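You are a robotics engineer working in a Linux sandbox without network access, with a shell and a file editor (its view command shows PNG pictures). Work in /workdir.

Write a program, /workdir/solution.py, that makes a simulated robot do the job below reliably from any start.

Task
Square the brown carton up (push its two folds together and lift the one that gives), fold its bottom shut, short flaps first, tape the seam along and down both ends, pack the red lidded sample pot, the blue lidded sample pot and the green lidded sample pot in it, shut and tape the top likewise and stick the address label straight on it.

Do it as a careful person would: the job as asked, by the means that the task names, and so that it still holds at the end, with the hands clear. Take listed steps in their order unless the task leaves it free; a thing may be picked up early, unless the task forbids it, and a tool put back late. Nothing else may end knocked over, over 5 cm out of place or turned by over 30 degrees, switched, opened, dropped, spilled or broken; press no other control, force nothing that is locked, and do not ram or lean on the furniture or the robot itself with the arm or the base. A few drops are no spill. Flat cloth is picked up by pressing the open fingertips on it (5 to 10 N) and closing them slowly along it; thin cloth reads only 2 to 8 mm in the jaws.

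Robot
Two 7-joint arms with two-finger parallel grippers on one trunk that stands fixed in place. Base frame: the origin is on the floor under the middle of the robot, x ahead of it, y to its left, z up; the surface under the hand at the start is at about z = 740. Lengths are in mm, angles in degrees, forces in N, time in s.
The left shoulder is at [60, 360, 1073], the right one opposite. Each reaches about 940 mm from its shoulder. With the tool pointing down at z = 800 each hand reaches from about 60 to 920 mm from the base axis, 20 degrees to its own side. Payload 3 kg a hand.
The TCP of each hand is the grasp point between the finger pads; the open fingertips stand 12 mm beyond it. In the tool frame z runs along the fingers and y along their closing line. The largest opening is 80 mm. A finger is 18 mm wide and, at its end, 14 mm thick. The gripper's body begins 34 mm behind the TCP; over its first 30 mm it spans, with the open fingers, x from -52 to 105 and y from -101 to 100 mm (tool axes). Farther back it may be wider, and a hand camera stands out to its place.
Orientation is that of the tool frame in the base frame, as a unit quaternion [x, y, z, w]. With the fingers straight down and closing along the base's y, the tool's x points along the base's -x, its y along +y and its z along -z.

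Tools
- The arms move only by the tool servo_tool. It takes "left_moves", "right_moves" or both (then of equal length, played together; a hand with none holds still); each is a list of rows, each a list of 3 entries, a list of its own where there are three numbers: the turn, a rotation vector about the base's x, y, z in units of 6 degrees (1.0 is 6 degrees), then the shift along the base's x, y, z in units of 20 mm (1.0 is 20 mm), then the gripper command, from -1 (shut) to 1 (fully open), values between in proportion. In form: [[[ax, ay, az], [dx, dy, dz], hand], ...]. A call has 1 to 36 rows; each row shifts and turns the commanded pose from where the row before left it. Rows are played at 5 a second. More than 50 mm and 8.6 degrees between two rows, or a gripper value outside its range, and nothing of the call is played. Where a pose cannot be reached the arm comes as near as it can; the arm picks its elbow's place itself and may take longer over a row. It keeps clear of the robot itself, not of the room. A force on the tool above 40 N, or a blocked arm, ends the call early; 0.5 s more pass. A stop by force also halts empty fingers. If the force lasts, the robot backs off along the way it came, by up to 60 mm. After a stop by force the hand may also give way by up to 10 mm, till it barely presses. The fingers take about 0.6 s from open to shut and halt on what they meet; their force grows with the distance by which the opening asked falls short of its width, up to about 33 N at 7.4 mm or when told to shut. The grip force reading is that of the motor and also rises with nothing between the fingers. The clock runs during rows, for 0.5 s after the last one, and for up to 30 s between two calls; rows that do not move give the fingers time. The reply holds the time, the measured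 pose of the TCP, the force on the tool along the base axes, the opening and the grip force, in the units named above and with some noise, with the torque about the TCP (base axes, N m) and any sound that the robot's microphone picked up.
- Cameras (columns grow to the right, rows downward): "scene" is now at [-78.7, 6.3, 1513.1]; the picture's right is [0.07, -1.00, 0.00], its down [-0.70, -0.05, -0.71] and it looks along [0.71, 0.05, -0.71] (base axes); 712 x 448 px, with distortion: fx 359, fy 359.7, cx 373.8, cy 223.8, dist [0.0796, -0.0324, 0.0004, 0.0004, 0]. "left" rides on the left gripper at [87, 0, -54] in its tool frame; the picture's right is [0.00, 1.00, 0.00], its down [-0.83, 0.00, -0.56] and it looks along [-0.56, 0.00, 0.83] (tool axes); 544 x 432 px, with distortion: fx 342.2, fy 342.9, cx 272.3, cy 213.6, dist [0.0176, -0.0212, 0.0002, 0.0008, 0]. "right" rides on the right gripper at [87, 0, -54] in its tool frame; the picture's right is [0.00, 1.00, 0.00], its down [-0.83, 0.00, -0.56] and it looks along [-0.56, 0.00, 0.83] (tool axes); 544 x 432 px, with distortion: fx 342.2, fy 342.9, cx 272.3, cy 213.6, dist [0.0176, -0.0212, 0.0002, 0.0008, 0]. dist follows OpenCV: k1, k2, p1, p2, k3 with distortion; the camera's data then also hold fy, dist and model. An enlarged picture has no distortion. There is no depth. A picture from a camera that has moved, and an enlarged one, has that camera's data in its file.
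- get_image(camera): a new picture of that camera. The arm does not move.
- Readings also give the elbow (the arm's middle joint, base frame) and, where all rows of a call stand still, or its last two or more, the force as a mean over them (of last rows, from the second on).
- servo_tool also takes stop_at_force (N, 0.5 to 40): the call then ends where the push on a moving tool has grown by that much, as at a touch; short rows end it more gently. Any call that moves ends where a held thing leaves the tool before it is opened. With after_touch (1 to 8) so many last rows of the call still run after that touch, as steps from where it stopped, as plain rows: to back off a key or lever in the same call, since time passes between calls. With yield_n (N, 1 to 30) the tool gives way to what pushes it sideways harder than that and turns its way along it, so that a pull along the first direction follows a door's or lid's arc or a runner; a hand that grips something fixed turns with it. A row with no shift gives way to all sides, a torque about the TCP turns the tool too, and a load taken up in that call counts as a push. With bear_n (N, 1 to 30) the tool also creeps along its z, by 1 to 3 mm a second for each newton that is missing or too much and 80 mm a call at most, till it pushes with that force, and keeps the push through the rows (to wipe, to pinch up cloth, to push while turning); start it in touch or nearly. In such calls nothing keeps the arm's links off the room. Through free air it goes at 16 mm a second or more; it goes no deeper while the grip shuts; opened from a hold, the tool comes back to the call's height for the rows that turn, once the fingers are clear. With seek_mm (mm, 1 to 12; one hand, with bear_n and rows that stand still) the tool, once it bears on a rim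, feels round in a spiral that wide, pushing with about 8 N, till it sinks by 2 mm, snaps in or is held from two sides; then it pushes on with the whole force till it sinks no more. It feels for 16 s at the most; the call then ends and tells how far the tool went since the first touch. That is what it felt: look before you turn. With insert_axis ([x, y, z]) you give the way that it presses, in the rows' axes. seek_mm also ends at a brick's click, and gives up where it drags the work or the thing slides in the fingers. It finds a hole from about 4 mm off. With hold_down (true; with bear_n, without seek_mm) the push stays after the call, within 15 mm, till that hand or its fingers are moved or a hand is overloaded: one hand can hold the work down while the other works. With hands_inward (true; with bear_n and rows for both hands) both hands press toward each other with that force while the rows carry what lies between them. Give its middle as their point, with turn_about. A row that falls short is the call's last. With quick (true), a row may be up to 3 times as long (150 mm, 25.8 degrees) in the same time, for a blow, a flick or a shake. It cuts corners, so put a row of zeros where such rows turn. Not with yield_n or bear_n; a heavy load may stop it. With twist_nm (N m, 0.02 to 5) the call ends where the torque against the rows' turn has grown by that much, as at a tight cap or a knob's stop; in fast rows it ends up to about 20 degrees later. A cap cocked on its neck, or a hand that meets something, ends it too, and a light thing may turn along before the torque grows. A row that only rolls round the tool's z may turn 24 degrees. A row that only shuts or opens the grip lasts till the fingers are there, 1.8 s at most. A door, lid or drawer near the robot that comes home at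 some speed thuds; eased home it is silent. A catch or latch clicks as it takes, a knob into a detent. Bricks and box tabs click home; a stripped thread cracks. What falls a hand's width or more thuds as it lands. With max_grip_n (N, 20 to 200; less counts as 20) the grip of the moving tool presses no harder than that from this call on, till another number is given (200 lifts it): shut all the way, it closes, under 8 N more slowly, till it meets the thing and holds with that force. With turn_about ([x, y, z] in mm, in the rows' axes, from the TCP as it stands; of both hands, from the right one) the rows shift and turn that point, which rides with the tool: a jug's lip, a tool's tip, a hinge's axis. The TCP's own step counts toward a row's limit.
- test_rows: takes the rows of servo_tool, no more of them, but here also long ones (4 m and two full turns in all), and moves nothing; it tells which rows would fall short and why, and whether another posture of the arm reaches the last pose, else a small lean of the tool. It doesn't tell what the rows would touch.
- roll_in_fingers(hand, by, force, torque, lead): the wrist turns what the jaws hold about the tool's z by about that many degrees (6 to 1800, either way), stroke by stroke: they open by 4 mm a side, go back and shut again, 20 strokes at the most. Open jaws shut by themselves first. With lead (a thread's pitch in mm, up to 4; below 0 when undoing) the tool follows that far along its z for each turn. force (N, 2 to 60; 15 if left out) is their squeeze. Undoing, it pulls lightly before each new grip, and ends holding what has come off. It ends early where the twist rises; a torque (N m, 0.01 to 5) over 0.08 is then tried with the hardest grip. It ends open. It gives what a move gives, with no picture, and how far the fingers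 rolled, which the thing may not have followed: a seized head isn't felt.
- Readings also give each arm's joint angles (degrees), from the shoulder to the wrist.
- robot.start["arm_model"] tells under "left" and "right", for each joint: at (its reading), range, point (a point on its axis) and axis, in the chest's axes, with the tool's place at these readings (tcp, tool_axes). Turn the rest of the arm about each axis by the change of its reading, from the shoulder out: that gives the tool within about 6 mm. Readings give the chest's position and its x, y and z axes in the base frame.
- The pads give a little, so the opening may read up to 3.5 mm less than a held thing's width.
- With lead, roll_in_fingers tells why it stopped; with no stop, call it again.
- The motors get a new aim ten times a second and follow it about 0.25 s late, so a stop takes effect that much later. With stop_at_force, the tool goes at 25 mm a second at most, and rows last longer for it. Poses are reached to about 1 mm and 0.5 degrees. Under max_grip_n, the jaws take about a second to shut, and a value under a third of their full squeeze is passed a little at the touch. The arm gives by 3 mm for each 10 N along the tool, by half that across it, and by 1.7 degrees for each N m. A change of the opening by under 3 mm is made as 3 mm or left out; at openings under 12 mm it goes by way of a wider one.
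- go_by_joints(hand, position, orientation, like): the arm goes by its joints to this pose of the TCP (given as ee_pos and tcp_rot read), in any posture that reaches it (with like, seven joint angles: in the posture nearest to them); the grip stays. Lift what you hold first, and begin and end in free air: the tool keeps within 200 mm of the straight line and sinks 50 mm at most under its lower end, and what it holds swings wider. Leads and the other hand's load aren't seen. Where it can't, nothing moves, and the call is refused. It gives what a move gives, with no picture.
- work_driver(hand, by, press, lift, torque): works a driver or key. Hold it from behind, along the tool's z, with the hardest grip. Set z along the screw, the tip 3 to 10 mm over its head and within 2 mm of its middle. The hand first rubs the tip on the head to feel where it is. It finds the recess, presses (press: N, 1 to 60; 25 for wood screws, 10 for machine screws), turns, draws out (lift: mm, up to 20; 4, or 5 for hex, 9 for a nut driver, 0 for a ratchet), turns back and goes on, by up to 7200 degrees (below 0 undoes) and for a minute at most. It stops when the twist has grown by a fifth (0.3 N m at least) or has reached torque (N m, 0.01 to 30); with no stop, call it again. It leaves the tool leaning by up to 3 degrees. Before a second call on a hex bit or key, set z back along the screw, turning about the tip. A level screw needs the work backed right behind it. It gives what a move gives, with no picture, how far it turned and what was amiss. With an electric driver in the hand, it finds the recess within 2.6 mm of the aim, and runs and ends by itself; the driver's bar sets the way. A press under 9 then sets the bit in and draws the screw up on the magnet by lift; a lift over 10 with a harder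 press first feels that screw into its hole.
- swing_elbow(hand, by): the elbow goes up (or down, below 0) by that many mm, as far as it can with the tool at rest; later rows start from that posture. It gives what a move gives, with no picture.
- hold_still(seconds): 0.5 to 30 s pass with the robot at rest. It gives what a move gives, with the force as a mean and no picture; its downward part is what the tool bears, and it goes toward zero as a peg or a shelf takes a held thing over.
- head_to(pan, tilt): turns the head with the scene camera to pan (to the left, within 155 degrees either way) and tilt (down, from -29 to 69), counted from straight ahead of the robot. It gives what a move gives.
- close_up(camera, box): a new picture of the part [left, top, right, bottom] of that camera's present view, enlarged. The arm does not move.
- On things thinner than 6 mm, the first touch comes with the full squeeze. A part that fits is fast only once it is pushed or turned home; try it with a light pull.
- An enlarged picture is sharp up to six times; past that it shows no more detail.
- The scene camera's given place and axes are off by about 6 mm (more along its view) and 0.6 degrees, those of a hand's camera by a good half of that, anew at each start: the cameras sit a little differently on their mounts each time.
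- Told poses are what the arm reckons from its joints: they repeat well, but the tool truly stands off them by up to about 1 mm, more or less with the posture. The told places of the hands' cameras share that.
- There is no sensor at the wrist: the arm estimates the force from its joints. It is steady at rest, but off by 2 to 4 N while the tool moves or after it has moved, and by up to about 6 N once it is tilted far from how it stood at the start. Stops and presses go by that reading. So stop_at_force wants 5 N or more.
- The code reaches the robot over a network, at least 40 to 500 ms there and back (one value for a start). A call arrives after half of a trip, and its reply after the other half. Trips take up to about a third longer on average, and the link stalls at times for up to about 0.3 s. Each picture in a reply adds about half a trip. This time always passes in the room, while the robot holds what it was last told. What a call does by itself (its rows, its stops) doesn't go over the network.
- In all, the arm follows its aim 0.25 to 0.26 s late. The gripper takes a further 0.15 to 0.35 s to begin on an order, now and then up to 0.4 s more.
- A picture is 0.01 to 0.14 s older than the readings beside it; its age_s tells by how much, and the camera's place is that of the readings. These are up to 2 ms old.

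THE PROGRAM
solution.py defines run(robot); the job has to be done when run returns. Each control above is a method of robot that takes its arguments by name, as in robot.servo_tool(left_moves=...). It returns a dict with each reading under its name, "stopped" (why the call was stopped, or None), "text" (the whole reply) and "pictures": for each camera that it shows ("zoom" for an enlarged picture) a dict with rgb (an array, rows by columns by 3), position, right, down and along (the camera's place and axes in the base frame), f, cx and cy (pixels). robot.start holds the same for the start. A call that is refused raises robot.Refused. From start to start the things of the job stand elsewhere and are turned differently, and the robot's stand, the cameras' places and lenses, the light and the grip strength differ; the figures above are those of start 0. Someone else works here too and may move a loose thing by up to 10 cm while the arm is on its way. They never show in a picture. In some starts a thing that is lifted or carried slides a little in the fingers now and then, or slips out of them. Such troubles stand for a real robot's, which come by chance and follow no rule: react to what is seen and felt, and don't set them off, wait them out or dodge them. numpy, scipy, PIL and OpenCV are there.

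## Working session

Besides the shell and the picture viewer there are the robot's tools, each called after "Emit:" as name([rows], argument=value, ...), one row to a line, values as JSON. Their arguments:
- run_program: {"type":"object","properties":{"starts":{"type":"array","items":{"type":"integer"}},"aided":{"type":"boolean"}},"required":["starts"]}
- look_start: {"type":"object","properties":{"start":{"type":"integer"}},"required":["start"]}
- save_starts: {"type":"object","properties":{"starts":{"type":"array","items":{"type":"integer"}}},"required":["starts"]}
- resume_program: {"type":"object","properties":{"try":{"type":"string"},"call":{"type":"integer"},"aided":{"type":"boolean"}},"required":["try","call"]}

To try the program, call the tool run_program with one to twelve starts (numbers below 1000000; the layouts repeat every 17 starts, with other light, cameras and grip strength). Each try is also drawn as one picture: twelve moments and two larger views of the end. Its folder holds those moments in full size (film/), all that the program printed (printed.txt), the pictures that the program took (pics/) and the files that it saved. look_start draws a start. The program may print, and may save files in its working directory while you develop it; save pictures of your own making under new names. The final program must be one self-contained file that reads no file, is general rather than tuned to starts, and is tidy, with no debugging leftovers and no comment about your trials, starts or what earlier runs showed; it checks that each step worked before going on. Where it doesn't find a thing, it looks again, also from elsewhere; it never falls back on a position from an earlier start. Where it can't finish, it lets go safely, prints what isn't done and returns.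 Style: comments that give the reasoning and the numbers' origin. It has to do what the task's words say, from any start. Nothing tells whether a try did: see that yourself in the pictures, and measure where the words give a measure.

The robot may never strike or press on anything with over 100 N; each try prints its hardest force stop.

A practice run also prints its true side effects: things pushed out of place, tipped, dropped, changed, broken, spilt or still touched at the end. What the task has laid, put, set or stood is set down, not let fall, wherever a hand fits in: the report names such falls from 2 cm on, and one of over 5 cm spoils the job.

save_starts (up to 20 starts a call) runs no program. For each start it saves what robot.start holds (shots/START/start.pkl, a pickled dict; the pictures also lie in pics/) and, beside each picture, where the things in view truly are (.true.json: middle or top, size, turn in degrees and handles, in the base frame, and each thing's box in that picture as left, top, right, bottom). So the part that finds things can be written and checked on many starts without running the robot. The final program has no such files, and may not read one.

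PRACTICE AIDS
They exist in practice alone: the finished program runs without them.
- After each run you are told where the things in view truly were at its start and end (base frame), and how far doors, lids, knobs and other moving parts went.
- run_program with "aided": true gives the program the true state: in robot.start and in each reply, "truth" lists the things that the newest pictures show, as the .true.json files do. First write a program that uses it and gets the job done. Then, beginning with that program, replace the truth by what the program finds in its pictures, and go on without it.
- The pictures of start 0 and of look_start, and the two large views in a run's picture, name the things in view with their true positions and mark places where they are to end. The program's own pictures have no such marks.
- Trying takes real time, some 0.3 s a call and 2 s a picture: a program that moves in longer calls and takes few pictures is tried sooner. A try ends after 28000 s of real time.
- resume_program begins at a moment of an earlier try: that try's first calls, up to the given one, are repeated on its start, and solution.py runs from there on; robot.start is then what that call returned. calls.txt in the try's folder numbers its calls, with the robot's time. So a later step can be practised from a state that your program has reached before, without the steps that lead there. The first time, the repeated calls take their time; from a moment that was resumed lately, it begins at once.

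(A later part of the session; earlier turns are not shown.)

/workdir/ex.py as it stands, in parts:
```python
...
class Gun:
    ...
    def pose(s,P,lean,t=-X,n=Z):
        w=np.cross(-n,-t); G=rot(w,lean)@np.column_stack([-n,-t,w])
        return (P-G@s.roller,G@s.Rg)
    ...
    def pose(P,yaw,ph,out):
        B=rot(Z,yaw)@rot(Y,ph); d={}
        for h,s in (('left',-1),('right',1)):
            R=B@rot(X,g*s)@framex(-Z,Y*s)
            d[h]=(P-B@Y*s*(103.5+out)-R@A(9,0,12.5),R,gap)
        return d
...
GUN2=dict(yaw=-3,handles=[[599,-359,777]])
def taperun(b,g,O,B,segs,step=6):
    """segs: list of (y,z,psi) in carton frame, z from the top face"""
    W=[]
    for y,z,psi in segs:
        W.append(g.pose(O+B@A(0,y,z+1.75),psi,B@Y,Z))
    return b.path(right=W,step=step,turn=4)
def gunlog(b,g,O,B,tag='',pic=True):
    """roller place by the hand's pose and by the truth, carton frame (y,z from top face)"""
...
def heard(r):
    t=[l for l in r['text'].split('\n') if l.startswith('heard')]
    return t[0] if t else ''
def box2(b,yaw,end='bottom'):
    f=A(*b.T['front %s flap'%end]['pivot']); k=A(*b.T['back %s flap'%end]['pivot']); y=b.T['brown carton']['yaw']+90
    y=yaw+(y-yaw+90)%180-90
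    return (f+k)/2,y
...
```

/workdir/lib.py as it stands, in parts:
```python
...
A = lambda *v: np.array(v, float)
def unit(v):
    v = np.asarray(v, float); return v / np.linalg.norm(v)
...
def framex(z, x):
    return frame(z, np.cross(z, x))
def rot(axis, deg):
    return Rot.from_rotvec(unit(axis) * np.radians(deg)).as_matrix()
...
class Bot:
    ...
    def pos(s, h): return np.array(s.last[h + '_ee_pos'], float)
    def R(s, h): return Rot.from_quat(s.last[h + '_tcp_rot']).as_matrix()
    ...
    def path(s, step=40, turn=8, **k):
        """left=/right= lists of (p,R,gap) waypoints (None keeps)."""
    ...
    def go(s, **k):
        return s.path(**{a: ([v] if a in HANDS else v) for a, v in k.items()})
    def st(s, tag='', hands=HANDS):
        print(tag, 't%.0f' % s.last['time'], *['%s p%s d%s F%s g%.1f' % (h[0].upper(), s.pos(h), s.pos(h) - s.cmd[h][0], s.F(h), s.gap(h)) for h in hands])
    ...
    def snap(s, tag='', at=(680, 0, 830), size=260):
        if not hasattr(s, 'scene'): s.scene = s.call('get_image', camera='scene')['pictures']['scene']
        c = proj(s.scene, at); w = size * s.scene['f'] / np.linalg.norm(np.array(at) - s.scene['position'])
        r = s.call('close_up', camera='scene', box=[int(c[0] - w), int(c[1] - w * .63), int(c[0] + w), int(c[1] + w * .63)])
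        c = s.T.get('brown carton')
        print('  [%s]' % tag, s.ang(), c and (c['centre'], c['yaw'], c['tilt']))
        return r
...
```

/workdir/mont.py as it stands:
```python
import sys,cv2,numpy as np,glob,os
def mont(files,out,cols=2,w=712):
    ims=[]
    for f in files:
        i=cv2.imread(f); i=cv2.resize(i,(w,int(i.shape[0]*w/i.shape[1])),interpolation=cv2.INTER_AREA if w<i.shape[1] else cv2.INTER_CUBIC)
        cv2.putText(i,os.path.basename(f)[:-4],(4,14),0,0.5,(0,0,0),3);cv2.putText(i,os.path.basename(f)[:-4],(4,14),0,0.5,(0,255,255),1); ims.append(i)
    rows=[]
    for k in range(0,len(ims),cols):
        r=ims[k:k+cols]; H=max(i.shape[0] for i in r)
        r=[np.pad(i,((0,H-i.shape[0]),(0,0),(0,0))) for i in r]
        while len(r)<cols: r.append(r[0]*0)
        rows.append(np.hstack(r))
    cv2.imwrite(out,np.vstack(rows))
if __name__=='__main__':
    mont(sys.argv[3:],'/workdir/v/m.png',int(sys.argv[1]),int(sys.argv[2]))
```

Emit:
resume_program(try="036_start2", call=104, aided=true)

```text
start 2: the program ran to its end; ended at 228 s after 22 calls; force stops 0; side effects: wc gun is still touched; wc carton back bottom is still touched; picture: runs/038_start2/film.png
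truly, at the start (base frame, mm): brown carton middle [674.0, 77.0, 742.0], turned -83.0 degrees; red lidded sample pot middle [582.0, -216.0, 770.0], turned -93.0 degrees; brown carton inside top [624.0, 71.0, 813.0], turned -83.0 degrees; blue lidded sample pot middle [662.0, -220.0, 770.0], turned -93.0 degrees; green lidded sample pot middle [741.0, -224.0, 770.0], turned -93.0 degrees; address label middle [712.0, 337.0, 823.0], turned -101.0 degrees; red tape gun middle [694.0, -347.0, 777.0], turned -3.0 degrees; sample board middle [703.0, -308.0, 744.0], turned -93.0 degrees; brown carton left bottom flap middle [583.0, 97.0, 748.0], turned to 0.0 degrees (shut 90.0, open 0.0); label feeder middle [745.0, 331.0, 785.0], turned -101.0 degrees; brown carton left wall middle [670.0, 107.0, 748.0], turned to 2.0 degrees (shut 90.0, open 0.0); brown carton front bottom flap middle [583.0, 66.0, 742.0], turned to 0.0 degrees (shut 90.0, open 0.0); brown carton right bottom flap middle [607.0, -102.0, 744.0], turned to -0.0 degrees (shut 90.0, open 0.0); brown carton back bottom flap middle [600.0, -73.0, 751.0], turned to 0.0 degrees (shut 90.0, open 0.0); label board middle [729.0, 334.0, 744.0], turned -101.0 degrees; brown carton right wall middle [694.0, -92.0, 744.0], turned to 2.0 degrees (shut 90.0, open 0.0)
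truly, at the end (base frame, mm): brown carton middle [626.0, -45.0, 866.0], turned 1.0 degrees; red lidded sample pot middle [582.0, -216.0, 770.0], turned -93.0 degrees; brown carton inside top [625.0, 26.0, 916.0], turned 1.0 degrees; blue lidded sample pot middle [662.0, -220.0, 770.0], turned -93.0 degrees; green lidded sample pot middle [740.0, -225.0, 770.0], turned -93.0 degrees; address label middle [712.0, 337.0, 823.0], turned -101.0 degrees; brown carton back bottom flap middle [630.0, 63.0, 922.0], turned to 90.4 degrees (shut 90.0, open 0.0); brown carton back wall middle [630.0, 98.0, 866.0], turned to 92.7 degrees (shut 90.0, open 0.0); red tape gun middle [585.0, -99.0, 1110.0], turned -121.0 degrees; brown carton right bottom flap middle [694.0, 29.0, 917.0], turned to 91.3 degrees (shut 90.0, open 0.0); brown carton left bottom flap middle [562.0, 24.0, 917.0], turned to 91.2 degrees (shut 90.0, open 0.0); brown carton front bottom flap middle [626.0, -10.0, 922.0], turned to 90.3 degrees (shut 90.0, open 0.0); brown carton right wall middle [730.0, 29.0, 866.0], turned to 87.3 degrees (shut 90.0, open 0.0); brown carton left wall middle [526.0, 25.0, 866.0], turned to 87.3 degrees (shut 90.0, open 0.0); brown carton back top flap middle [630.0, 98.0, 775.0], turned to 1.3 degrees (shut 90.0, open 0.0); brown carton left top flap middle [526.0, 25.0, 779.0], turned to 0.0 degrees (shut 90.0, open 0.0)
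truly, parts that move: brown carton left bottom flap turns from 90 (shut) to 0 (open) degrees: 0 at the start, 0 to 91.2 on the way, 91.2 at the end; brown carton left wall turns from 90 (shut) to 0 (open) degrees: 2 at the start, 2 to 87.3 on the way, 87.3 at the end; brown carton front bottom flap turns from 90 (shut) to 0 (open) degrees: 0 at the start, 0 to 90.4 on the way, 90.3 at the end; brown carton right bottom flap turns from 90 (shut) to 0 (open) degrees: -0 at the start, -0 to 91.3 on the way, 91.3 at the end; brown carton back bottom flap turns from 90 (shut) to 0 (open) degrees: 0 at the start, 0 to 90.4 on the way, 90.4 at the end; brown carton right wall turns from 90 (shut) to 0 (open) degrees: 2 at the start, 2 to 87.3 on the way, 87.3 at the end; brown carton back wall turns from 90 (shut) to 0 (open) degrees: 92.8 at the start, 92.7 to 92.8 on the way, 92.7 at the end; brown carton back top flap turns from 90 (shut) to 0 (open) degrees: 1.1 at the start, 1.1 to 1.5 on the way, 1.3 at the end
(100, 10, 0) t191 hand:[  0.3 107.9   6.3] F[ 1.7  4.9 -4.7] g22.1 L[-4.6  0.7 14.3]
(112, 12, 0) t192 hand:[ -0.3 113.8   7.2] F[ 5.   0.9 -6.5] g21.8 L[-3.8  1.5 13.9]
(122, 4, 20) t196 hand:[ -0.9 124.6  -1.1] F[ 3.9  0.3 -5.3] g21.8 L[-3.4  1.  13.7]
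(124, -10, 50) t203 hand:[ -2.1 127.  -17.1] F[ 4.9 -0.3 -5.6] g21.8 L[-3.9  0.5 14.5]
(117, -14, 52) t204 hand:[ -2.1 119.7 -20.7] F[ 2.7  1.4 -5.8] g21.8 L[-2.7  0.  13.2]
(115, -14, 52) t205 hand:[ -2.7 117.4 -20.8] F[ 2.6  1.5 -6.3] g21.8 L[-3.7  0.8 14.2]
(113, -14, 52) t205 hand:[ -2.5 116.4 -20.9] F[ 2.5  2.1 -6.9] g21.8 L[-3.7  0.9 14.1]
(113, -35, 52) t207 hand:[ -2.3 116.4 -42.6] F[ 4.   1.3 -5.6] g21.8 L[-4.   1.2 14.5]
(113, -55, 52) t209 hand:[ -2.1 115.9 -61.3] F[ 4.4  2.4 -5.8] g21.8 L[-3.5  0.7 14.2]
[-48.8, 83.1, 83.9, 161.6, 0.8, -33.0, 39.3]
(113, -55, 46) t210 hand:[ -2.4 116.4 -62.1] F[ 4.3  2.2 -5.3] g21.8 L[-3.6  1.2 14.3]
(113, -55, 42)heard: snap t212 hand:[ -2.1 117.  -60.9] F[ 5.   4.  -5.8] g21.8 L[-3.3  1.  14.1]
(113, -55, 38) t213 hand:[ -2.2 119.  -61. ] F[ 3.9  7.7 -4.7] g21.8 L[-2.4  0.5 13.7]
(113, -55, 34) t215 hand:[ -2.2 120.8 -59.9] F[ 4.8  9.4 -1.7] g22.1 L[ 0.1 -0.3 13.3]
(113, -55, 30) t216 hand:[ -0.9 122.6 -57.9] F[ 4.1 13.6  3. ] g22.4 L[ 1.   0.  12.9]
(113, -55, 25) t218 hand:[  0.7 124.1 -55.7] F[ 3.6 15.1  9.1] g23.0 L[ 1.3  0.2 12.5] truepsi 20.1 handpsi 23.1 b=90.4 f=90.4 []
(130, -55, 35) t221 hand:[ -2.5 132.6 -60.6] F[ 4.2  0.2 -6. ] g22.1 L[-0.3  0.6 13.2]
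(150, -10, 20) t225 hand:[ -3.5 153.5 -15.6] F[ 3.5  0.9 -8. ] g22.1 L[-0.9  1.  13.6]
(140, 50, 0) t226 hand:[ -3.  142.9  45.6] F[ 2.8  1.9 -6.7] g21.8 L[-0.6  0.2 13.4]
[-57.4, 53.4, 102.0, 131.2, 34.1, 18.1, 87.2]
  [] bbf=90.4 btf=1.3 bw=92.7 fbf=90.3 lbf=91.2 ltf=0 lw=87.3 rbf=91.3 rw=87.3 ([626.0, -45.0, 866.0], 1.0, 90)
```

```bash
cd /workdir; python3 mont.py 2 700 $(ls runs/038*/pics/*.png | grep -E 'zoom|left' | tail -2)
```

```text
(no output)
```

View /workdir/v/m.png

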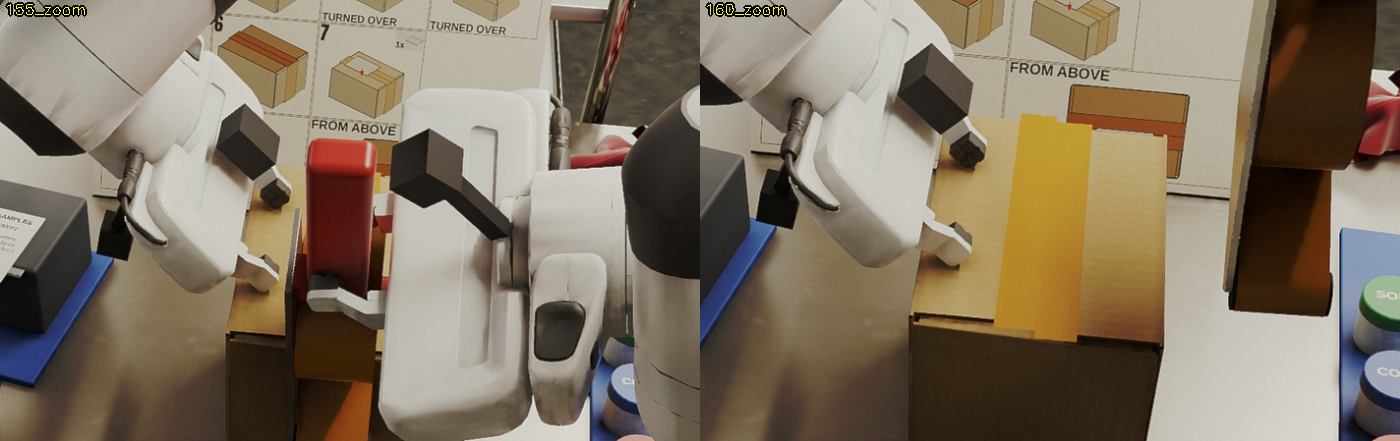

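```bash
cd /workdir; cat > solution.py <<'E'
exec(open('/workdir/ex.py').read())
def run(robot):
    b = Bot(robot); b.T['red tape gun']=GUN2
    b.cmd['left']=(b.pos('left')-Z*6.4,b.R('left'))
    g=Gun(b)
    O=A(625.5,26,922); B=rot(Z,91)
    b.cmd['right']=g.pose(O+B@A(0,95,9.5+1.75),10,B@Y,Z)
    def J(): print(b.last['right_joint angles'])
    def M(y,z,psi,pic=False,step=4):
        r=taperun(b,g,O,B,[(y,z,psi)],step); gunlog(b,g,O,B,str((y,z,psi))+heard(r),pic)
    M(100,11,0); M(112,13,0); M(122,6,20); M(124,-10,50); M(117,-14,52);M(115,-14,52); M(113,-14,52); M(113,-30,52); M(111,-30,52); M(111,-45,52); M(109,-45,52); M(109,-62,52); J()
    for p in (47,43,40,37,34): M(112,-62,p)
    M(130,-55,35); M(150,-10,20);  M(140,50,0,step=20); J()
    b.go(right=(b.cmd['right'][0]+A(50,-120,0),)); b.snap('',O,220)
E
```

```text
(no output)
```

Emit:
resume_program(try="036_start2", call=104, aided=true)

```text
start 2: the program ran to its end; ended at 227 s after 23 calls; force stops 0; side effects: wc gun is still touched; wc carton back bottom is still touched; picture: runs/039_start2/film.png
truly, at the start (base frame, mm): brown carton middle [674.0, 77.0, 742.0], turned -83.0 degrees; red lidded sample pot middle [582.0, -216.0, 770.0], turned -93.0 degrees; brown carton inside top [624.0, 71.0, 813.0], turned -83.0 degrees; blue lidded sample pot middle [662.0, -220.0, 770.0], turned -93.0 degrees; green lidded sample pot middle [741.0, -224.0, 770.0], turned -93.0 degrees; address label middle [712.0, 337.0, 823.0], turned -101.0 degrees; red tape gun middle [694.0, -347.0, 777.0], turned -3.0 degrees; sample board middle [703.0, -308.0, 744.0], turned -93.0 degrees; brown carton left bottom flap middle [583.0, 97.0, 748.0], turned to 0.0 degrees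 (shut 90.0, open 0.0); label feeder middle [745.0, 331.0, 785.0], turned -101.0 degrees; brown carton left wall middle [670.0, 107.0, 748.0], turned to 2.0 degrees (shut 90.0, open 0.0); brown carton front bottom flap middle [583.0, 66.0, 742.0], turned to 0.0 degrees (shut 90.0, open 0.0); brown carton right bottom flap middle [607.0, -102.0, 744.0], turned to -0.0 degrees (shut 90.0, open 0.0); brown carton back bottom flap middle [600.0, -73.0, 751.0], turned to 0.0 degrees (shut 90.0, open 0.0); label board middle [729.0, 334.0, 744.0], turned -101.0 degrees; brown carton right wall middle [694.0, -92.0, 744.0], turned to 2.0 degrees (shut 90.0, open 0.0)
truly, at the end (base frame, mm): brown carton middle [631.0, -44.0, 866.0], turned 3.0 degrees; red lidded sample pot middle [582.0, -216.0, 770.0], turned -93.0 degrees; brown carton inside top [627.0, 28.0, 916.0], turned 3.0 degrees; blue lidded sample pot middle [662.0, -220.0, 770.0], turned -93.0 degrees; green lidded sample pot middle [740.0, -225.0, 770.0], turned -93.0 degrees; address label middle [712.0, 337.0, 823.0], turned -101.0 degrees; brown carton back bottom flap middle [632.0, 65.0, 922.0], turned to 90.4 degrees (shut 90.0, open 0.0); brown carton back wall middle [630.0, 100.0, 866.0], turned to 92.7 degrees (shut 90.0, open 0.0); red tape gun middle [589.0, -110.0, 1109.0], turned -143.0 degrees; brown carton right bottom flap middle [697.0, 33.0, 917.0], turned to 91.3 degrees (shut 90.0, open 0.0); brown carton left bottom flap middle [565.0, 24.0, 917.0], turned to 91.1 degrees (shut 90.0, open 0.0); brown carton front bottom flap middle [629.0, -8.0, 922.0], turned to 90.2 degrees (shut 90.0, open 0.0); brown carton right wall middle [732.0, 33.0, 866.0], turned to 87.3 degrees (shut 90.0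, open 0.0); brown carton left wall middle [529.0, 24.0, 866.0], turned to 87.3 degrees (shut 90.0, open 0.0); brown carton back top flap middle [630.0, 99.0, 775.0], turned to 1.5 degrees (shut 90.0, open 0.0); brown carton left top flap middle [529.0, 24.0, 779.0], turned to 0.0 degrees (shut 90.0, open 0.0)
truly, parts that move: brown carton left bottom flap turns from 90 (shut) to 0 (open) degrees: 0 at the start, 0 to 91.2 on the way, 91.1 at the end; brown carton left wall turns from 90 (shut) to 0 (open) degrees: 2 at the start, 2 to 87.3 on the way, 87.3 at the end; brown carton front bottom flap turns from 90 (shut) to 0 (open) degrees: 0 at the start, 0 to 90.4 on the way, 90.2 at the end; brown carton right bottom flap turns from 90 (shut) to 0 (open) degrees: -0 at the start, -0 to 91.3 on the way, 91.3 at the end; brown carton back bottom flap turns from 90 (shut) to 0 (open) degrees: 0 at the start, 0 to 90.4 on the way, 90.4 at the end; brown carton right wall turns from 90 (shut) to 0 (open) degrees: 2 at the start, 2 to 87.3 on the way, 87.3 at the end; brown carton back wall turns from 90 (shut) to 0 (open) degrees: 92.8 at the start, 92.7 to 92.8 on the way, 92.7 at the end; brown carton back top flap turns from 90 (shut) to 0 (open) degrees: 1.1 at the start, 1 to 1.7 on the way, 1.5 at the end
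(100, 11, 0) t191 hand:[-11.6 100.4  12.4] F[2.8 1.7 7.1] g21.8 L[-5.9  0.1 14.5]
(112, 13, 0) t192 hand:[-11.  110.6  10.4] F[ 4.7  1.1 -6.8] g21.8 L[-6.3  0.5 14.8]
(122, 6, 20) t197 hand:[-11.5 122.2   1.9] F[ 3.4  0.1 -5.6] g21.8 L[-6.1  1.3 15.3]
(124, -10, 50) t203 hand:[-13.5 123.6 -17.1] F[ 4.2  0.3 -5.6] g21.8 L[-4.9  0.4 13.8]
(117, -14, 52) t204 hand:[-12.6 117.3 -21.8] F[ 3.6  3.  -5.8] g21.8 L[-4.7  0.3 14. ]
(115, -14, 52) t205 hand:[-12.3 117.  -22.7] F[ 3.5  4.4 -5.2] g21.8 L[-4.3  0.1 13.8]
(113, -14, 52) t206 hand:[-12.2 116.  -22.6] F[ 4.   5.6 -5.8] g22.1 L[-3.2  0.  13.2]
(113, -30, 52)heard: rip t207 hand:[-12.9 115.  -38.6] F[ 4.7  3.7 -5.4] g22.1 L[-2.9  0.  13.2]
(111, -30, 52) t208 hand:[-12.6 114.1 -38.6] F[ 4.   5.5 -5.5] g22.1 L[-2.8  0.1 13.2]
(111, -45, 52)heard: rip t209 hand:[-12.2 113.4 -54.1] F[ 4.4  4.8 -6. ] g22.1 L[-2.9  0.4 13.2]
(109, -45, 52) t210 hand:[-12.4 112.5 -53.8] F[ 3.4  6.  -5.9] g22.4 L[-2.5  0.2 12.9]
(109, -62, 52) t211 hand:[-12.5 112.  -71.9] F[ 2.9  4.4 -3.9] g22.4 L[-2.6  0.3 13.1]
[-52.0, 84.1, 83.2, 161.7, 1.3, -29.7, 38.2]
(112, -62, 47) t213 hand:[-12.8 111.5 -68.9] F[ 4.3  4.3 -7. ] g22.4 L[-3.   1.1 13.7]
(112, -62, 43) t214 hand:[-12.6 115.  -68.4] F[ 4.8  8.8 -3.8] g22.4 L[-1.2  0.4 12.8]
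(112, -62, 40) t215 hand:[-13.  116.5 -67.9] F[ 4.8 10.4 -2.8] g22.4 L[ 1.6  0.1 12.8]
(112, -62, 37) t216 hand:[-12.7 117.7 -67.6] F[ 4.6 11.  -2.1] g22.4 L[ 3.1  0.2 12.3]
(112, -62, 34) t218 hand:[-12.1 119.7 -66.1] F[ 3.8 14.1  1.7] g22.4 L[ 4.   0.4 12.2]
(130, -55, 35) t219 hand:[-13.7 130.6 -61.3] F[ 2.9  0.2 -6.4] g21.8 L[ 2.1  1.3 12.6]
(150, -10, 20) t223 hand:[-13.8 148.9 -15.6] F[ 4.2  2.2 -7.7] g21.8 L[ 0.9  1.3 13.5]
(140, 50, 0)heard: snap t225 hand:[-14.8 139.5  46.9] F[ 2.6  1.6 -6.9] g21.8 L[ 0.8  1.1 13.1]
[-59.4, 53.3, 102.4, 131.6, 33.6, 19.3, 87.6]
  [] bbf=90.4 btf=1.5 bw=92.7 fbf=90.2 lbf=91.1 ltf=0 lw=87.3 rbf=91.3 rw=87.3 ([631.0, -44.0, 866.0], 3.0, 90)
```

```bash
cd /workdir; python3 mont.py 1 712 $(ls runs/039*/pics/*.png | grep -E 'zoom|left' | tail -1)
```

```text
(no output)
```

View /workdir/v/m.png

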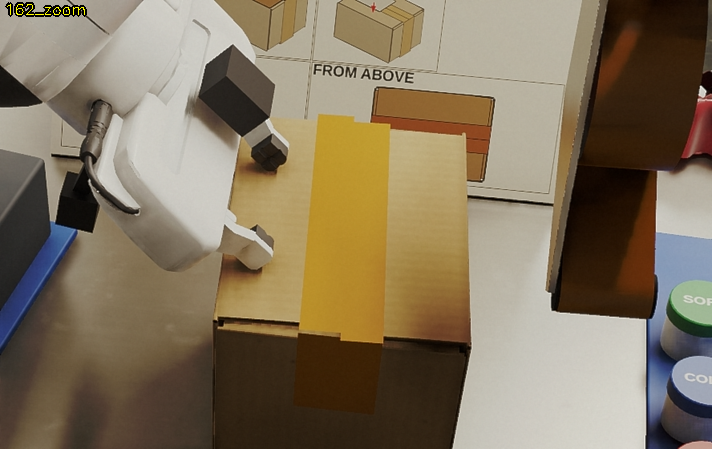

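```bash
cd /workdir; tail -23 runs/039_start2/calls.txt | tr '\n' ';'; cat > solution.py <<'E'
exec(open('/workdir/ex.py').read())
def run(robot):
    b = Bot(robot); b.T['red tape gun']=GUN2
    g=Gun(b)
    O=A(625.5,26,922); B=rot(Z,91)
    b.cmd['right']=g.pose(O+B@A(0,109,-62+1.75),52,B@Y,Z)
    def J(): print(b.last['right_joint angles'])
    def M(y,z,psi,pic=False,step=4):
        r=taperun(b,g,O,B,[(y,z,psi)],step); gunlog(b,g,O,B,str((y,z,psi))+heard(r),pic)
    M(112,-72,52); M(114,-82,52); M(116,-88,52);
    for p in (47,43,40,37,34): M(117,-88,p)
    M(130,-55,35); M(150,-10,20);  M(140,50,0,step=20); J()
    b.go(right=(b.cmd['right'][0]+A(50,-120,0),)); b.snap('',O,220)
E
```

```text
105 190.8 s servo_tool;106 192.1 s servo_tool;107 196.7 s servo_tool;108 202.9 s servo_tool;109 204.0 s servo_tool;110 204.8 s servo_tool;111 205.5 s servo_tool;112 206.9 s servo_tool;113 207.7 s servo_tool;114 209.0 s servo_tool;115 209.8 s servo_tool;116 211.3 s servo_tool;117 212.7 s servo_tool;118 214.1 s servo_tool;119 215.2 s servo_tool;120 216.4 s servo_tool;121 217.5 s servo_tool;122 219.3 s servo_tool;123 223.2 s servo_tool;124 225.0 s servo_tool;125 226.3 s servo_tool;126 226.4 s get_image;127 226.5 s close_up;
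```

Emit:
resume_program(try="039_start2", call=116, aided=true)

```text
start 2: the program ran to its end; ended at 231 s after 14 calls; force stops 0; side effects: wc gun is still touched; wc carton back bottom is still touched; picture: runs/040_start2/film.png
truly, at the start (base frame, mm): brown carton middle [674.0, 77.0, 742.0], turned -83.0 degrees; red lidded sample pot middle [582.0, -216.0, 770.0], turned -93.0 degrees; brown carton inside top [624.0, 71.0, 813.0], turned -83.0 degrees; blue lidded sample pot middle [662.0, -220.0, 770.0], turned -93.0 degrees; green lidded sample pot middle [741.0, -224.0, 770.0], turned -93.0 degrees; address label middle [712.0, 337.0, 823.0], turned -101.0 degrees; red tape gun middle [694.0, -347.0, 777.0], turned -3.0 degrees; sample board middle [703.0, -308.0, 744.0], turned -93.0 degrees; brown carton left bottom flap middle [583.0, 97.0, 748.0], turned to 0.0 degrees (shut 90.0, open 0.0); label feeder middle [745.0, 331.0, 785.0], turned -101.0 degrees; brown carton left wall middle [670.0, 107.0, 748.0], turned to 2.0 degrees (shut 90.0, open 0.0); brown carton front bottom flap middle [583.0, 66.0, 742.0], turned to 0.0 degrees (shut 90.0, open 0.0); brown carton right bottom flap middle [607.0, -102.0, 744.0], turned to -0.0 degrees (shut 90.0, open 0.0); brown carton back bottom flap middle [600.0, -73.0, 751.0], turned to 0.0 degrees (shut 90.0, open 0.0); label board middle [729.0, 334.0, 744.0], turned -101.0 degrees; brown carton right wall middle [694.0, -92.0, 744.0], turned to 2.0 degrees (shut 90.0, open 0.0)
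truly, at the end (base frame, mm): brown carton middle [656.0, -33.0, 866.0], turned 11.0 degrees; red lidded sample pot middle [582.0, -216.0, 770.0], turned -93.0 degrees; brown carton inside top [642.0, 37.0, 916.0], turned 11.0 degrees; blue lidded sample pot middle [662.0, -220.0, 770.0], turned -93.0 degrees; green lidded sample pot middle [740.0, -225.0, 770.0], turned -93.0 degrees; address label middle [712.0, 337.0, 823.0], turned -101.0 degrees; brown carton back bottom flap middle [641.0, 74.0, 922.0], turned to 90.4 degrees (shut 90.0, open 0.0); brown carton back wall middle [634.0, 109.0, 866.0], turned to 92.7 degrees (shut 90.0, open 0.0); red tape gun middle [589.0, -109.0, 1109.0], turned -159.0 degrees; brown carton left bottom flap middle [581.0, 23.0, 917.0], turned to 91.1 degrees (shut 90.0, open 0.0); brown carton front bottom flap middle [649.0, 2.0, 922.0], turned to 90.2 degrees (shut 90.0, open 0.0); brown carton right bottom flap middle [710.0, 52.0, 917.0], turned to 91.3 degrees (shut 90.0, open 0.0); brown carton left wall middle [545.0, 18.0, 866.0], turned to 87.3 degrees (shut 90.0, open 0.0); brown carton right wall middle [745.0, 57.0, 867.0], turned to 87.3 degrees (shut 90.0, open 0.0); brown carton back top flap middle [634.0, 109.0, 775.0], turned to -0.9 degrees (shut 90.0, open 0.0); brown carton left top flap middle [545.0, 18.0, 779.0], turned to 0.0 degrees (shut 90.0, open 0.0)
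truly, parts that move: brown carton left bottom flap turns from 90 (shut) to 0 (open) degrees: 0 at the start, 0 to 91.2 on the way, 91.1 at the end; brown carton left wall turns from 90 (shut) to 0 (open) degrees: 2 at the start, 2 to 87.3 on the way, 87.3 at the end; brown carton front bottom flap turns from 90 (shut) to 0 (open) degrees: 0 at the start, 0 to 90.4 on the way, 90.2 at the end; brown carton right bottom flap turns from 90 (shut) to 0 (open) degrees: -0 at the start, -0 to 91.3 on the way, 91.3 at the end; brown carton back bottom flap turns from 90 (shut) to 0 (open) degrees: 0 at the start, 0 to 90.4 on the way, 90.4 at the end; brown carton right wall turns from 90 (shut) to 0 (open) degrees: 2 at the start, 2 to 87.3 on the way, 87.3 at the end; brown carton back wall turns from 90 (shut) to 0 (open) degrees: 92.8 at the start, 92.7 to 92.8 on the way, 92.7 at the end; brown carton back top flap turns from 90 (shut) to 0 (open) degrees: 1.1 at the start, -0.9 to 1.9 on the way, -0.9 at the end
(112, -72, 52) t212 hand:[-12.8 112.  -79.6] F[ 3.9  3.2 -5.1] g22.4 L[-2.8  0.5 13.1]
(114, -82, 52) t214 hand:[-13.4 112.9 -88.6] F[ 4.6  1.5 -6. ] g22.4 L[-3.   0.2 13.2]
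(116, -88, 52) t215 hand:[-13.1 115.3 -94.8] F[ 3.8  1.1 -5.8] g22.4 L[-2.9  0.2 13.2]
(117, -88, 47) t216 hand:[-13.  120.1 -95. ] F[ 4.1  6.9 -5.5] g22.4 L[ 0.1 -0.2 12.4]
(117, -88, 43) t218 hand:[-12.6 121.4 -93.5] F[ 3.9  8.9 -4. ] g22.1 L[ 2.2  0.3 11.9]
(117, -88, 40) t219 hand:[-10.7 123.6 -93.2] F[ 1.4 15.8  0.4] g22.1 L[ 3.7  1.3 11. ]
(117, -88, 37) t220 hand:[-11.7 121.9 -92.1] F[ 1.6 13.6  0.1] g22.1 L[ 5.2  2.8 10.3]
(117, -88, 34) t221 hand:[-11.6 121.2 -91.3] F[ 2.8 13.7  2.5] g22.1 L[ 4.2  4.6 11.7]
(130, -55, 35) t223 hand:[-13.  129.  -60.5] F[ 3.8  1.1 -7.9] g22.1 L[ 2.7  4.1 11.8]
(150, -10, 20) t228 hand:[-14.4 149.5 -15.2] F[ 3.2  1.9 -6.4] g22.1 L[ 1.9  3.6 12.4]
(140, 50, 0)heard: snap t229 hand:[-14.1 139.8  46.3] F[ 3.1  2.1 -7. ] g21.8 L[ 1.7  3.7 12.6]
[-59.2, 53.7, 102.2, 131.6, 33.3, 19.2, 87.7]
  [] bbf=90.4 btf=-0.9 bw=92.7 fbf=90.2 lbf=91.1 ltf=0 lw=87.3 rbf=91.3 rw=87.3 ([656.0, -33.0, 866.0], 11.0, 90)
```

```bash
cd /workdir; python3 mont.py 1 712 $(ls runs/040*/pics/*.png | grep -E 'zoom|left' | tail -1)
```

```text
(no output)
```

View /workdir/v/m.png

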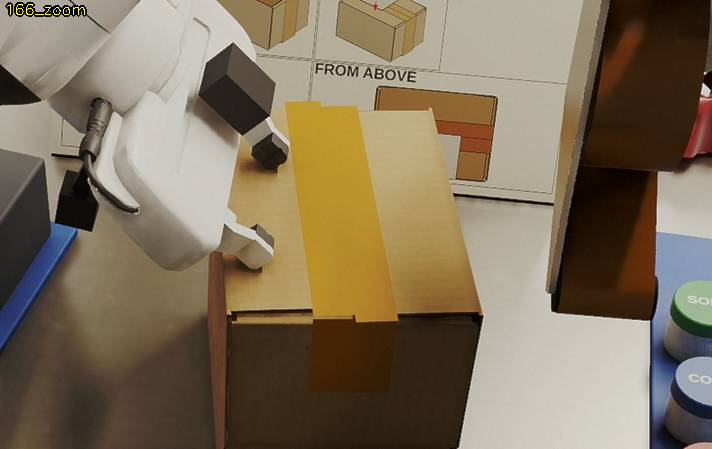

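```bash
cd /workdir; cat >> ex.py <<'E'
def tumble2(b,C0,C1,half,off,ph0,lift,gap=50,g=50,yaw0=0):
    """C0,C1 wall centres; off: contact offset (x,z) in the start attitude"""
    def pose(C,yaw,s,out,up=0):
        Bc=rot(Z,yaw)@rot(Y,90*s); B=Bc@rot(Y,ph0); d={}
        for h,k in (('left',-1),('right',1)):
            R=B@rot(X,g*k)@framex(-Z,Y*k)
            d[h]=(C+Bc@A(off[0],0,off[1])+Z*up-B@Y*k*(half+out)-R@A(9,0,12.5),R,gap)
        return d
    def run(L,**k): return b.path(left=[w['left'] for w in L],right=[w['right'] for w in L],**k)
    run([pose(C0,yaw0,0,60,150),pose(C0,yaw0,0,30,60)]); run([pose(C0,yaw0,0,12)],step=20); run([pose(C0,yaw0,0,-4)],step=4); b.st('sq')
    L=[]
    for s in np.linspace(0,1,25)[1:]:
        C=C0+(C1-C0)*s; C[2]=np.interp(s,[0,.15,.4,.7,1],[C0[2],C0[2]+50,lift,lift,C1[2]+25])
        L.append(pose(C,yaw0*(1-s),np.interp(s,[.08,.92],[0,1]),-4))
    run(L); b.st('up'); b.snap('up',(640,0,880))
    run([pose(C1,0,1,-4)],step=5); b.st('down')
    run([pose(C1,0,1,15)],step=5); run([pose(C1,0,1,30,60),pose(C1,0,.6,70,190)]); b.snap('stands',(640,0,880))
E
cat > solution.py <<'E'
exec(open('/workdir/ex.py').read())
def run(robot):
    b = Bot(robot); b.T['red tape gun']=GUN2
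    g=Gun(b)
    b.go(left=(b.pos('left')+A(0,40,60),),step=15); b.go(left=([620,260,1060],framex(-Z,unit(-X-Y*1.5))))
    b.go(right=([680,-250,1080],)); b.go(right=([680,-330,1000],g.G0@g.Rg)); print(b.last['right_joint angles'])
    b.go(right=(g.grip+Z*40,)); b.go(right=(g.grip-Z*5,),step=4,stop_at_force=6); b.st('set',('right',)); b.go(right=(None,None,60)); b.go(right=(g.grip+Z*150,),step=20)
    b.go(right=([640,-260,1060],framex(-Z,unit(-X+Y*1.5)))); print(b.last['right_joint angles'])
    b.snap('',(630,20,880)); O,yaw=box2(b,90); print(O,yaw)
    tumble2(b,O-Z*56,A(660,25,843.5),73.5,(0,0),-45,925,yaw0=yaw-90)
    tumble2(b,A(660,25,843.5),A(630,25,797.75),73.5,(-30,35),-55,925)
    print({k:v.get('pivot') for k,v in b.T.items() if 'top' in k})
E
```

```text
(no output)
```

Emit:
resume_program(try="039_start2", call=127, aided=true)

```text
start 2: the program ran to its end; ended at 282 s after 29 calls; force stops 0; side effects: none; picture: runs/041_start2/film.png
truly, at the start (base frame, mm): brown carton middle [674.0, 77.0, 742.0], turned -83.0 degrees; red lidded sample pot middle [582.0, -216.0, 770.0], turned -93.0 degrees; brown carton inside top [624.0, 71.0, 813.0], turned -83.0 degrees; blue lidded sample pot middle [662.0, -220.0, 770.0], turned -93.0 degrees; green lidded sample pot middle [741.0, -224.0, 770.0], turned -93.0 degrees; address label middle [712.0, 337.0, 823.0], turned -101.0 degrees; red tape gun middle [694.0, -347.0, 777.0], turned -3.0 degrees; sample board middle [703.0, -308.0, 744.0], turned -93.0 degrees; brown carton left bottom flap middle [583.0, 97.0, 748.0], turned to 0.0 degrees (shut 90.0, open 0.0); label feeder middle [745.0, 331.0, 785.0], turned -101.0 degrees; brown carton left wall middle [670.0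, 107.0, 748.0], turned to 2.0 degrees (shut 90.0, open 0.0); brown carton front bottom flap middle [583.0, 66.0, 742.0], turned to 0.0 degrees (shut 90.0, open 0.0); brown carton right bottom flap middle [607.0, -102.0, 744.0], turned to -0.0 degrees (shut 90.0, open 0.0); brown carton back bottom flap middle [600.0, -73.0, 751.0], turned to 0.0 degrees (shut 90.0, open 0.0); label board middle [729.0, 334.0, 744.0], turned -101.0 degrees; brown carton right wall middle [694.0, -92.0, 744.0], turned to 2.0 degrees (shut 90.0, open 0.0)
truly, at the end (base frame, mm): brown carton middle [635.0, -47.0, 797.0], turned 179.0 degrees; red lidded sample pot middle [582.0, -216.0, 770.0], turned -93.0 degrees; brown carton inside top [636.0, 25.0, 748.0], turned 179.0 degrees; blue lidded sample pot middle [661.0, -221.0, 770.0], turned -93.0 degrees; green lidded sample pot middle [737.0, -225.0, 770.0], turned -93.0 degrees; address label middle [712.0, 337.0, 823.0], turned -101.0 degrees; brown carton back top flap middle [630.0, 96.0, 889.0], turned to 1.4 degrees (shut 90.0, open 0.0); brown carton front top flap middle [635.0, -46.0, 889.0], turned to 1.4 degrees (shut 90.0, open 0.0); brown carton left top flap middle [734.0, 24.0, 885.0], turned to 1.0 degrees (shut 90.0, open 0.0); brown carton right top flap middle [532.0, 26.0, 885.0], turned to 1.3 degrees (shut 90.0, open 0.0); brown carton back wall middle [630.0, 97.0, 797.0], turned to 92.7 degrees (shut 90.0, open 0.0); brown carton left wall middle [735.0, 24.0, 797.0], turned to 87.3 degrees (shut 90.0, open 0.0); brown carton right wall middle [531.0, 26.0, 797.0], turned to 87.3 degrees (shut 90.0, open 0.0); label feeder middle [745.0, 331.0, 785.0], turned -101.0 degrees; brown carton back bottom flap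 middle [630.0, 61.0, 742.0], turned to 90.2 degrees (shut 90.0, open 0.0); brown carton front bottom flap middle [636.0, -11.0, 742.0], turned to 90.2 degrees (shut 90.0, open 0.0)
truly, parts that move: brown carton left bottom flap turns from 90 (shut) to 0 (open) degrees: 0 at the start, 0 to 91.2 on the way, 89.9 at the end; brown carton left wall turns from 90 (shut) to 0 (open) degrees: 2 at the start, 2 to 87.3 on the way, 87.3 at the end; brown carton front bottom flap turns from 90 (shut) to 0 (open) degrees: 0 at the start, 0 to 90.2 on the way, 90.2 at the end; brown carton right bottom flap turns from 90 (shut) to 0 (open) degrees: -0 at the start, -0 to 91.3 on the way, 89.9 at the end; brown carton back bottom flap turns from 90 (shut) to 0 (open) degrees: 0 at the start, 0 to 90.4 on the way, 90.2 at the end; brown carton right wall turns from 90 (shut) to 0 (open) degrees: 2 at the start, 2 to 87.3 on the way, 87.3 at the end; brown carton back wall turns from 90 (shut) to 0 (open) degrees: 92.7 at the start, 92.7 to 92.7 on the way, 92.7 at the end; brown carton back top flap turns from 90 (shut) to 0 (open) degrees: 1.3 at the start, 0.8 to 7.1 on the way, 1.4 at the end
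[-65.9, 34.9, 75.6, 117.0, -50.7, 48.2, 38.6]
   STOP in row 12 (right hand): the force on the tool changed by as much as
set t243 R p[ 643.6 -360.   775. ] d[0. 0. 0.] F[ 0.6  0.1 -1.8] g21.8
[-57.7, 23.4, 75.0, 109.6, -24.7, 66.3, 83.1]
  [] bbf=90.4 btf=2 bw=92.7 fbf=90.2 lbf=91.1 lw=87.3 rbf=91.3 ([629.0, -41.0, 866.0], 3.0, 90)
[629.  31. 922.] 93.0
sq t255 L p[620.8 118.2 859.4] d[-3.   2.5 -7.4] F[-3.3 10.3  3.1] g49.9 R p[633.3 -57.7 866.8] d[ 0.7 -3.9 -0. ] F[-0.5 -5.5 -1.2] g49.9
up t261 L p[658.3 111.9 861.5] d[-2.5  2.  -7.8] F[-4.9  7.7  1.7] g50.2 R p[663.6 -65.  868.6] d[ 2.8 -5.1 -0.7] F[ 0.4 -4.2 -3.5] g50.2
  [up] bbf=90.3 btf=0.8 bw=92.7 fbf=90.2 ftf=0.7 lbf=90 ltf=0 lw=87.3 rbf=90 rtf=-0 rw=87.3 ([666.0, -48.0, 867.0], -31.0, 91)
down t262 L p[659.4 112.5 837.1] d[-1.4  2.6 -7.2] F[-3.8  8.9  5.8] g49.6 R p[661.9 -65.  845.4] d[ 1.1 -5.1  1.1] F[-3.7 -5.   1.5] g50.6
  [stands] bbf=90.3 btf=0.8 bw=92.7 fbf=90.2 ftf=0.7 lbf=90 ltf=0 lw=87.3 rbf=90 rw=87.3 ([663.0, -48.0, 843.0], 89.0, 87)
sq t271 L p[626.7 114.4 870.3] d[-2.4  4.5 -8.9] F[-1.3  9.   1.4] g49.9 R p[630.5 -65.7 879.9] d[ 1.4 -5.8  0.7] F[ 0.8 -4.6  0.3] g50.2
up t277 L p[663.5 114.6 846.3] d[-2.2  4.7 -7.4] F[-7.2  9.8  1.3] g50.6 R p[669.  -67.7 852.6] d[ 3.3 -7.8 -1.1] F[ 0.6 -7.5 -5.4] g50.6
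  [up] bbf=90.2 btf=7.1 bw=92.7 fbf=90.2 ftf=2.8 lbf=89.9 ltf=0 lw=87.3 rbf=89.9 rtf=1.3 rw=87.3 ([635.0, -50.0, 819.0], 177.0, 95)
down t278 L p[663.9 112.3 821.7] d[-1.8  2.4 -7. ] F[-4.7  5.1  3.4] g50.2 R p[668.  -65.4 829.8] d[ 2.3 -5.5  1.1] F[-0.1 -3.5 -1.3] g49.9
  [stands] bbf=90.2 btf=1.4 bw=92.7 fbf=90.2 ftf=1.4 lbf=89.9 ltf=1 lw=87.3 rtf=1.3 rw=87.3 ([635.0, -47.0, 797.0], 179.0, 90)
{'back top flap': [630.0, 97.0, 853.0], 'front top flap': [635.0, -47.0, 853.0], 'left top flap': [735.0, 24.0, 849.0], 'right top flap': [531.0, 26.0, 849.0]}
```

```bash
cd /workdir; python3 mont.py 2 600 $(ls runs/041*/pics/*.png | grep -E 'zoom|left' | tail -4)
```

```text
(no output)
```

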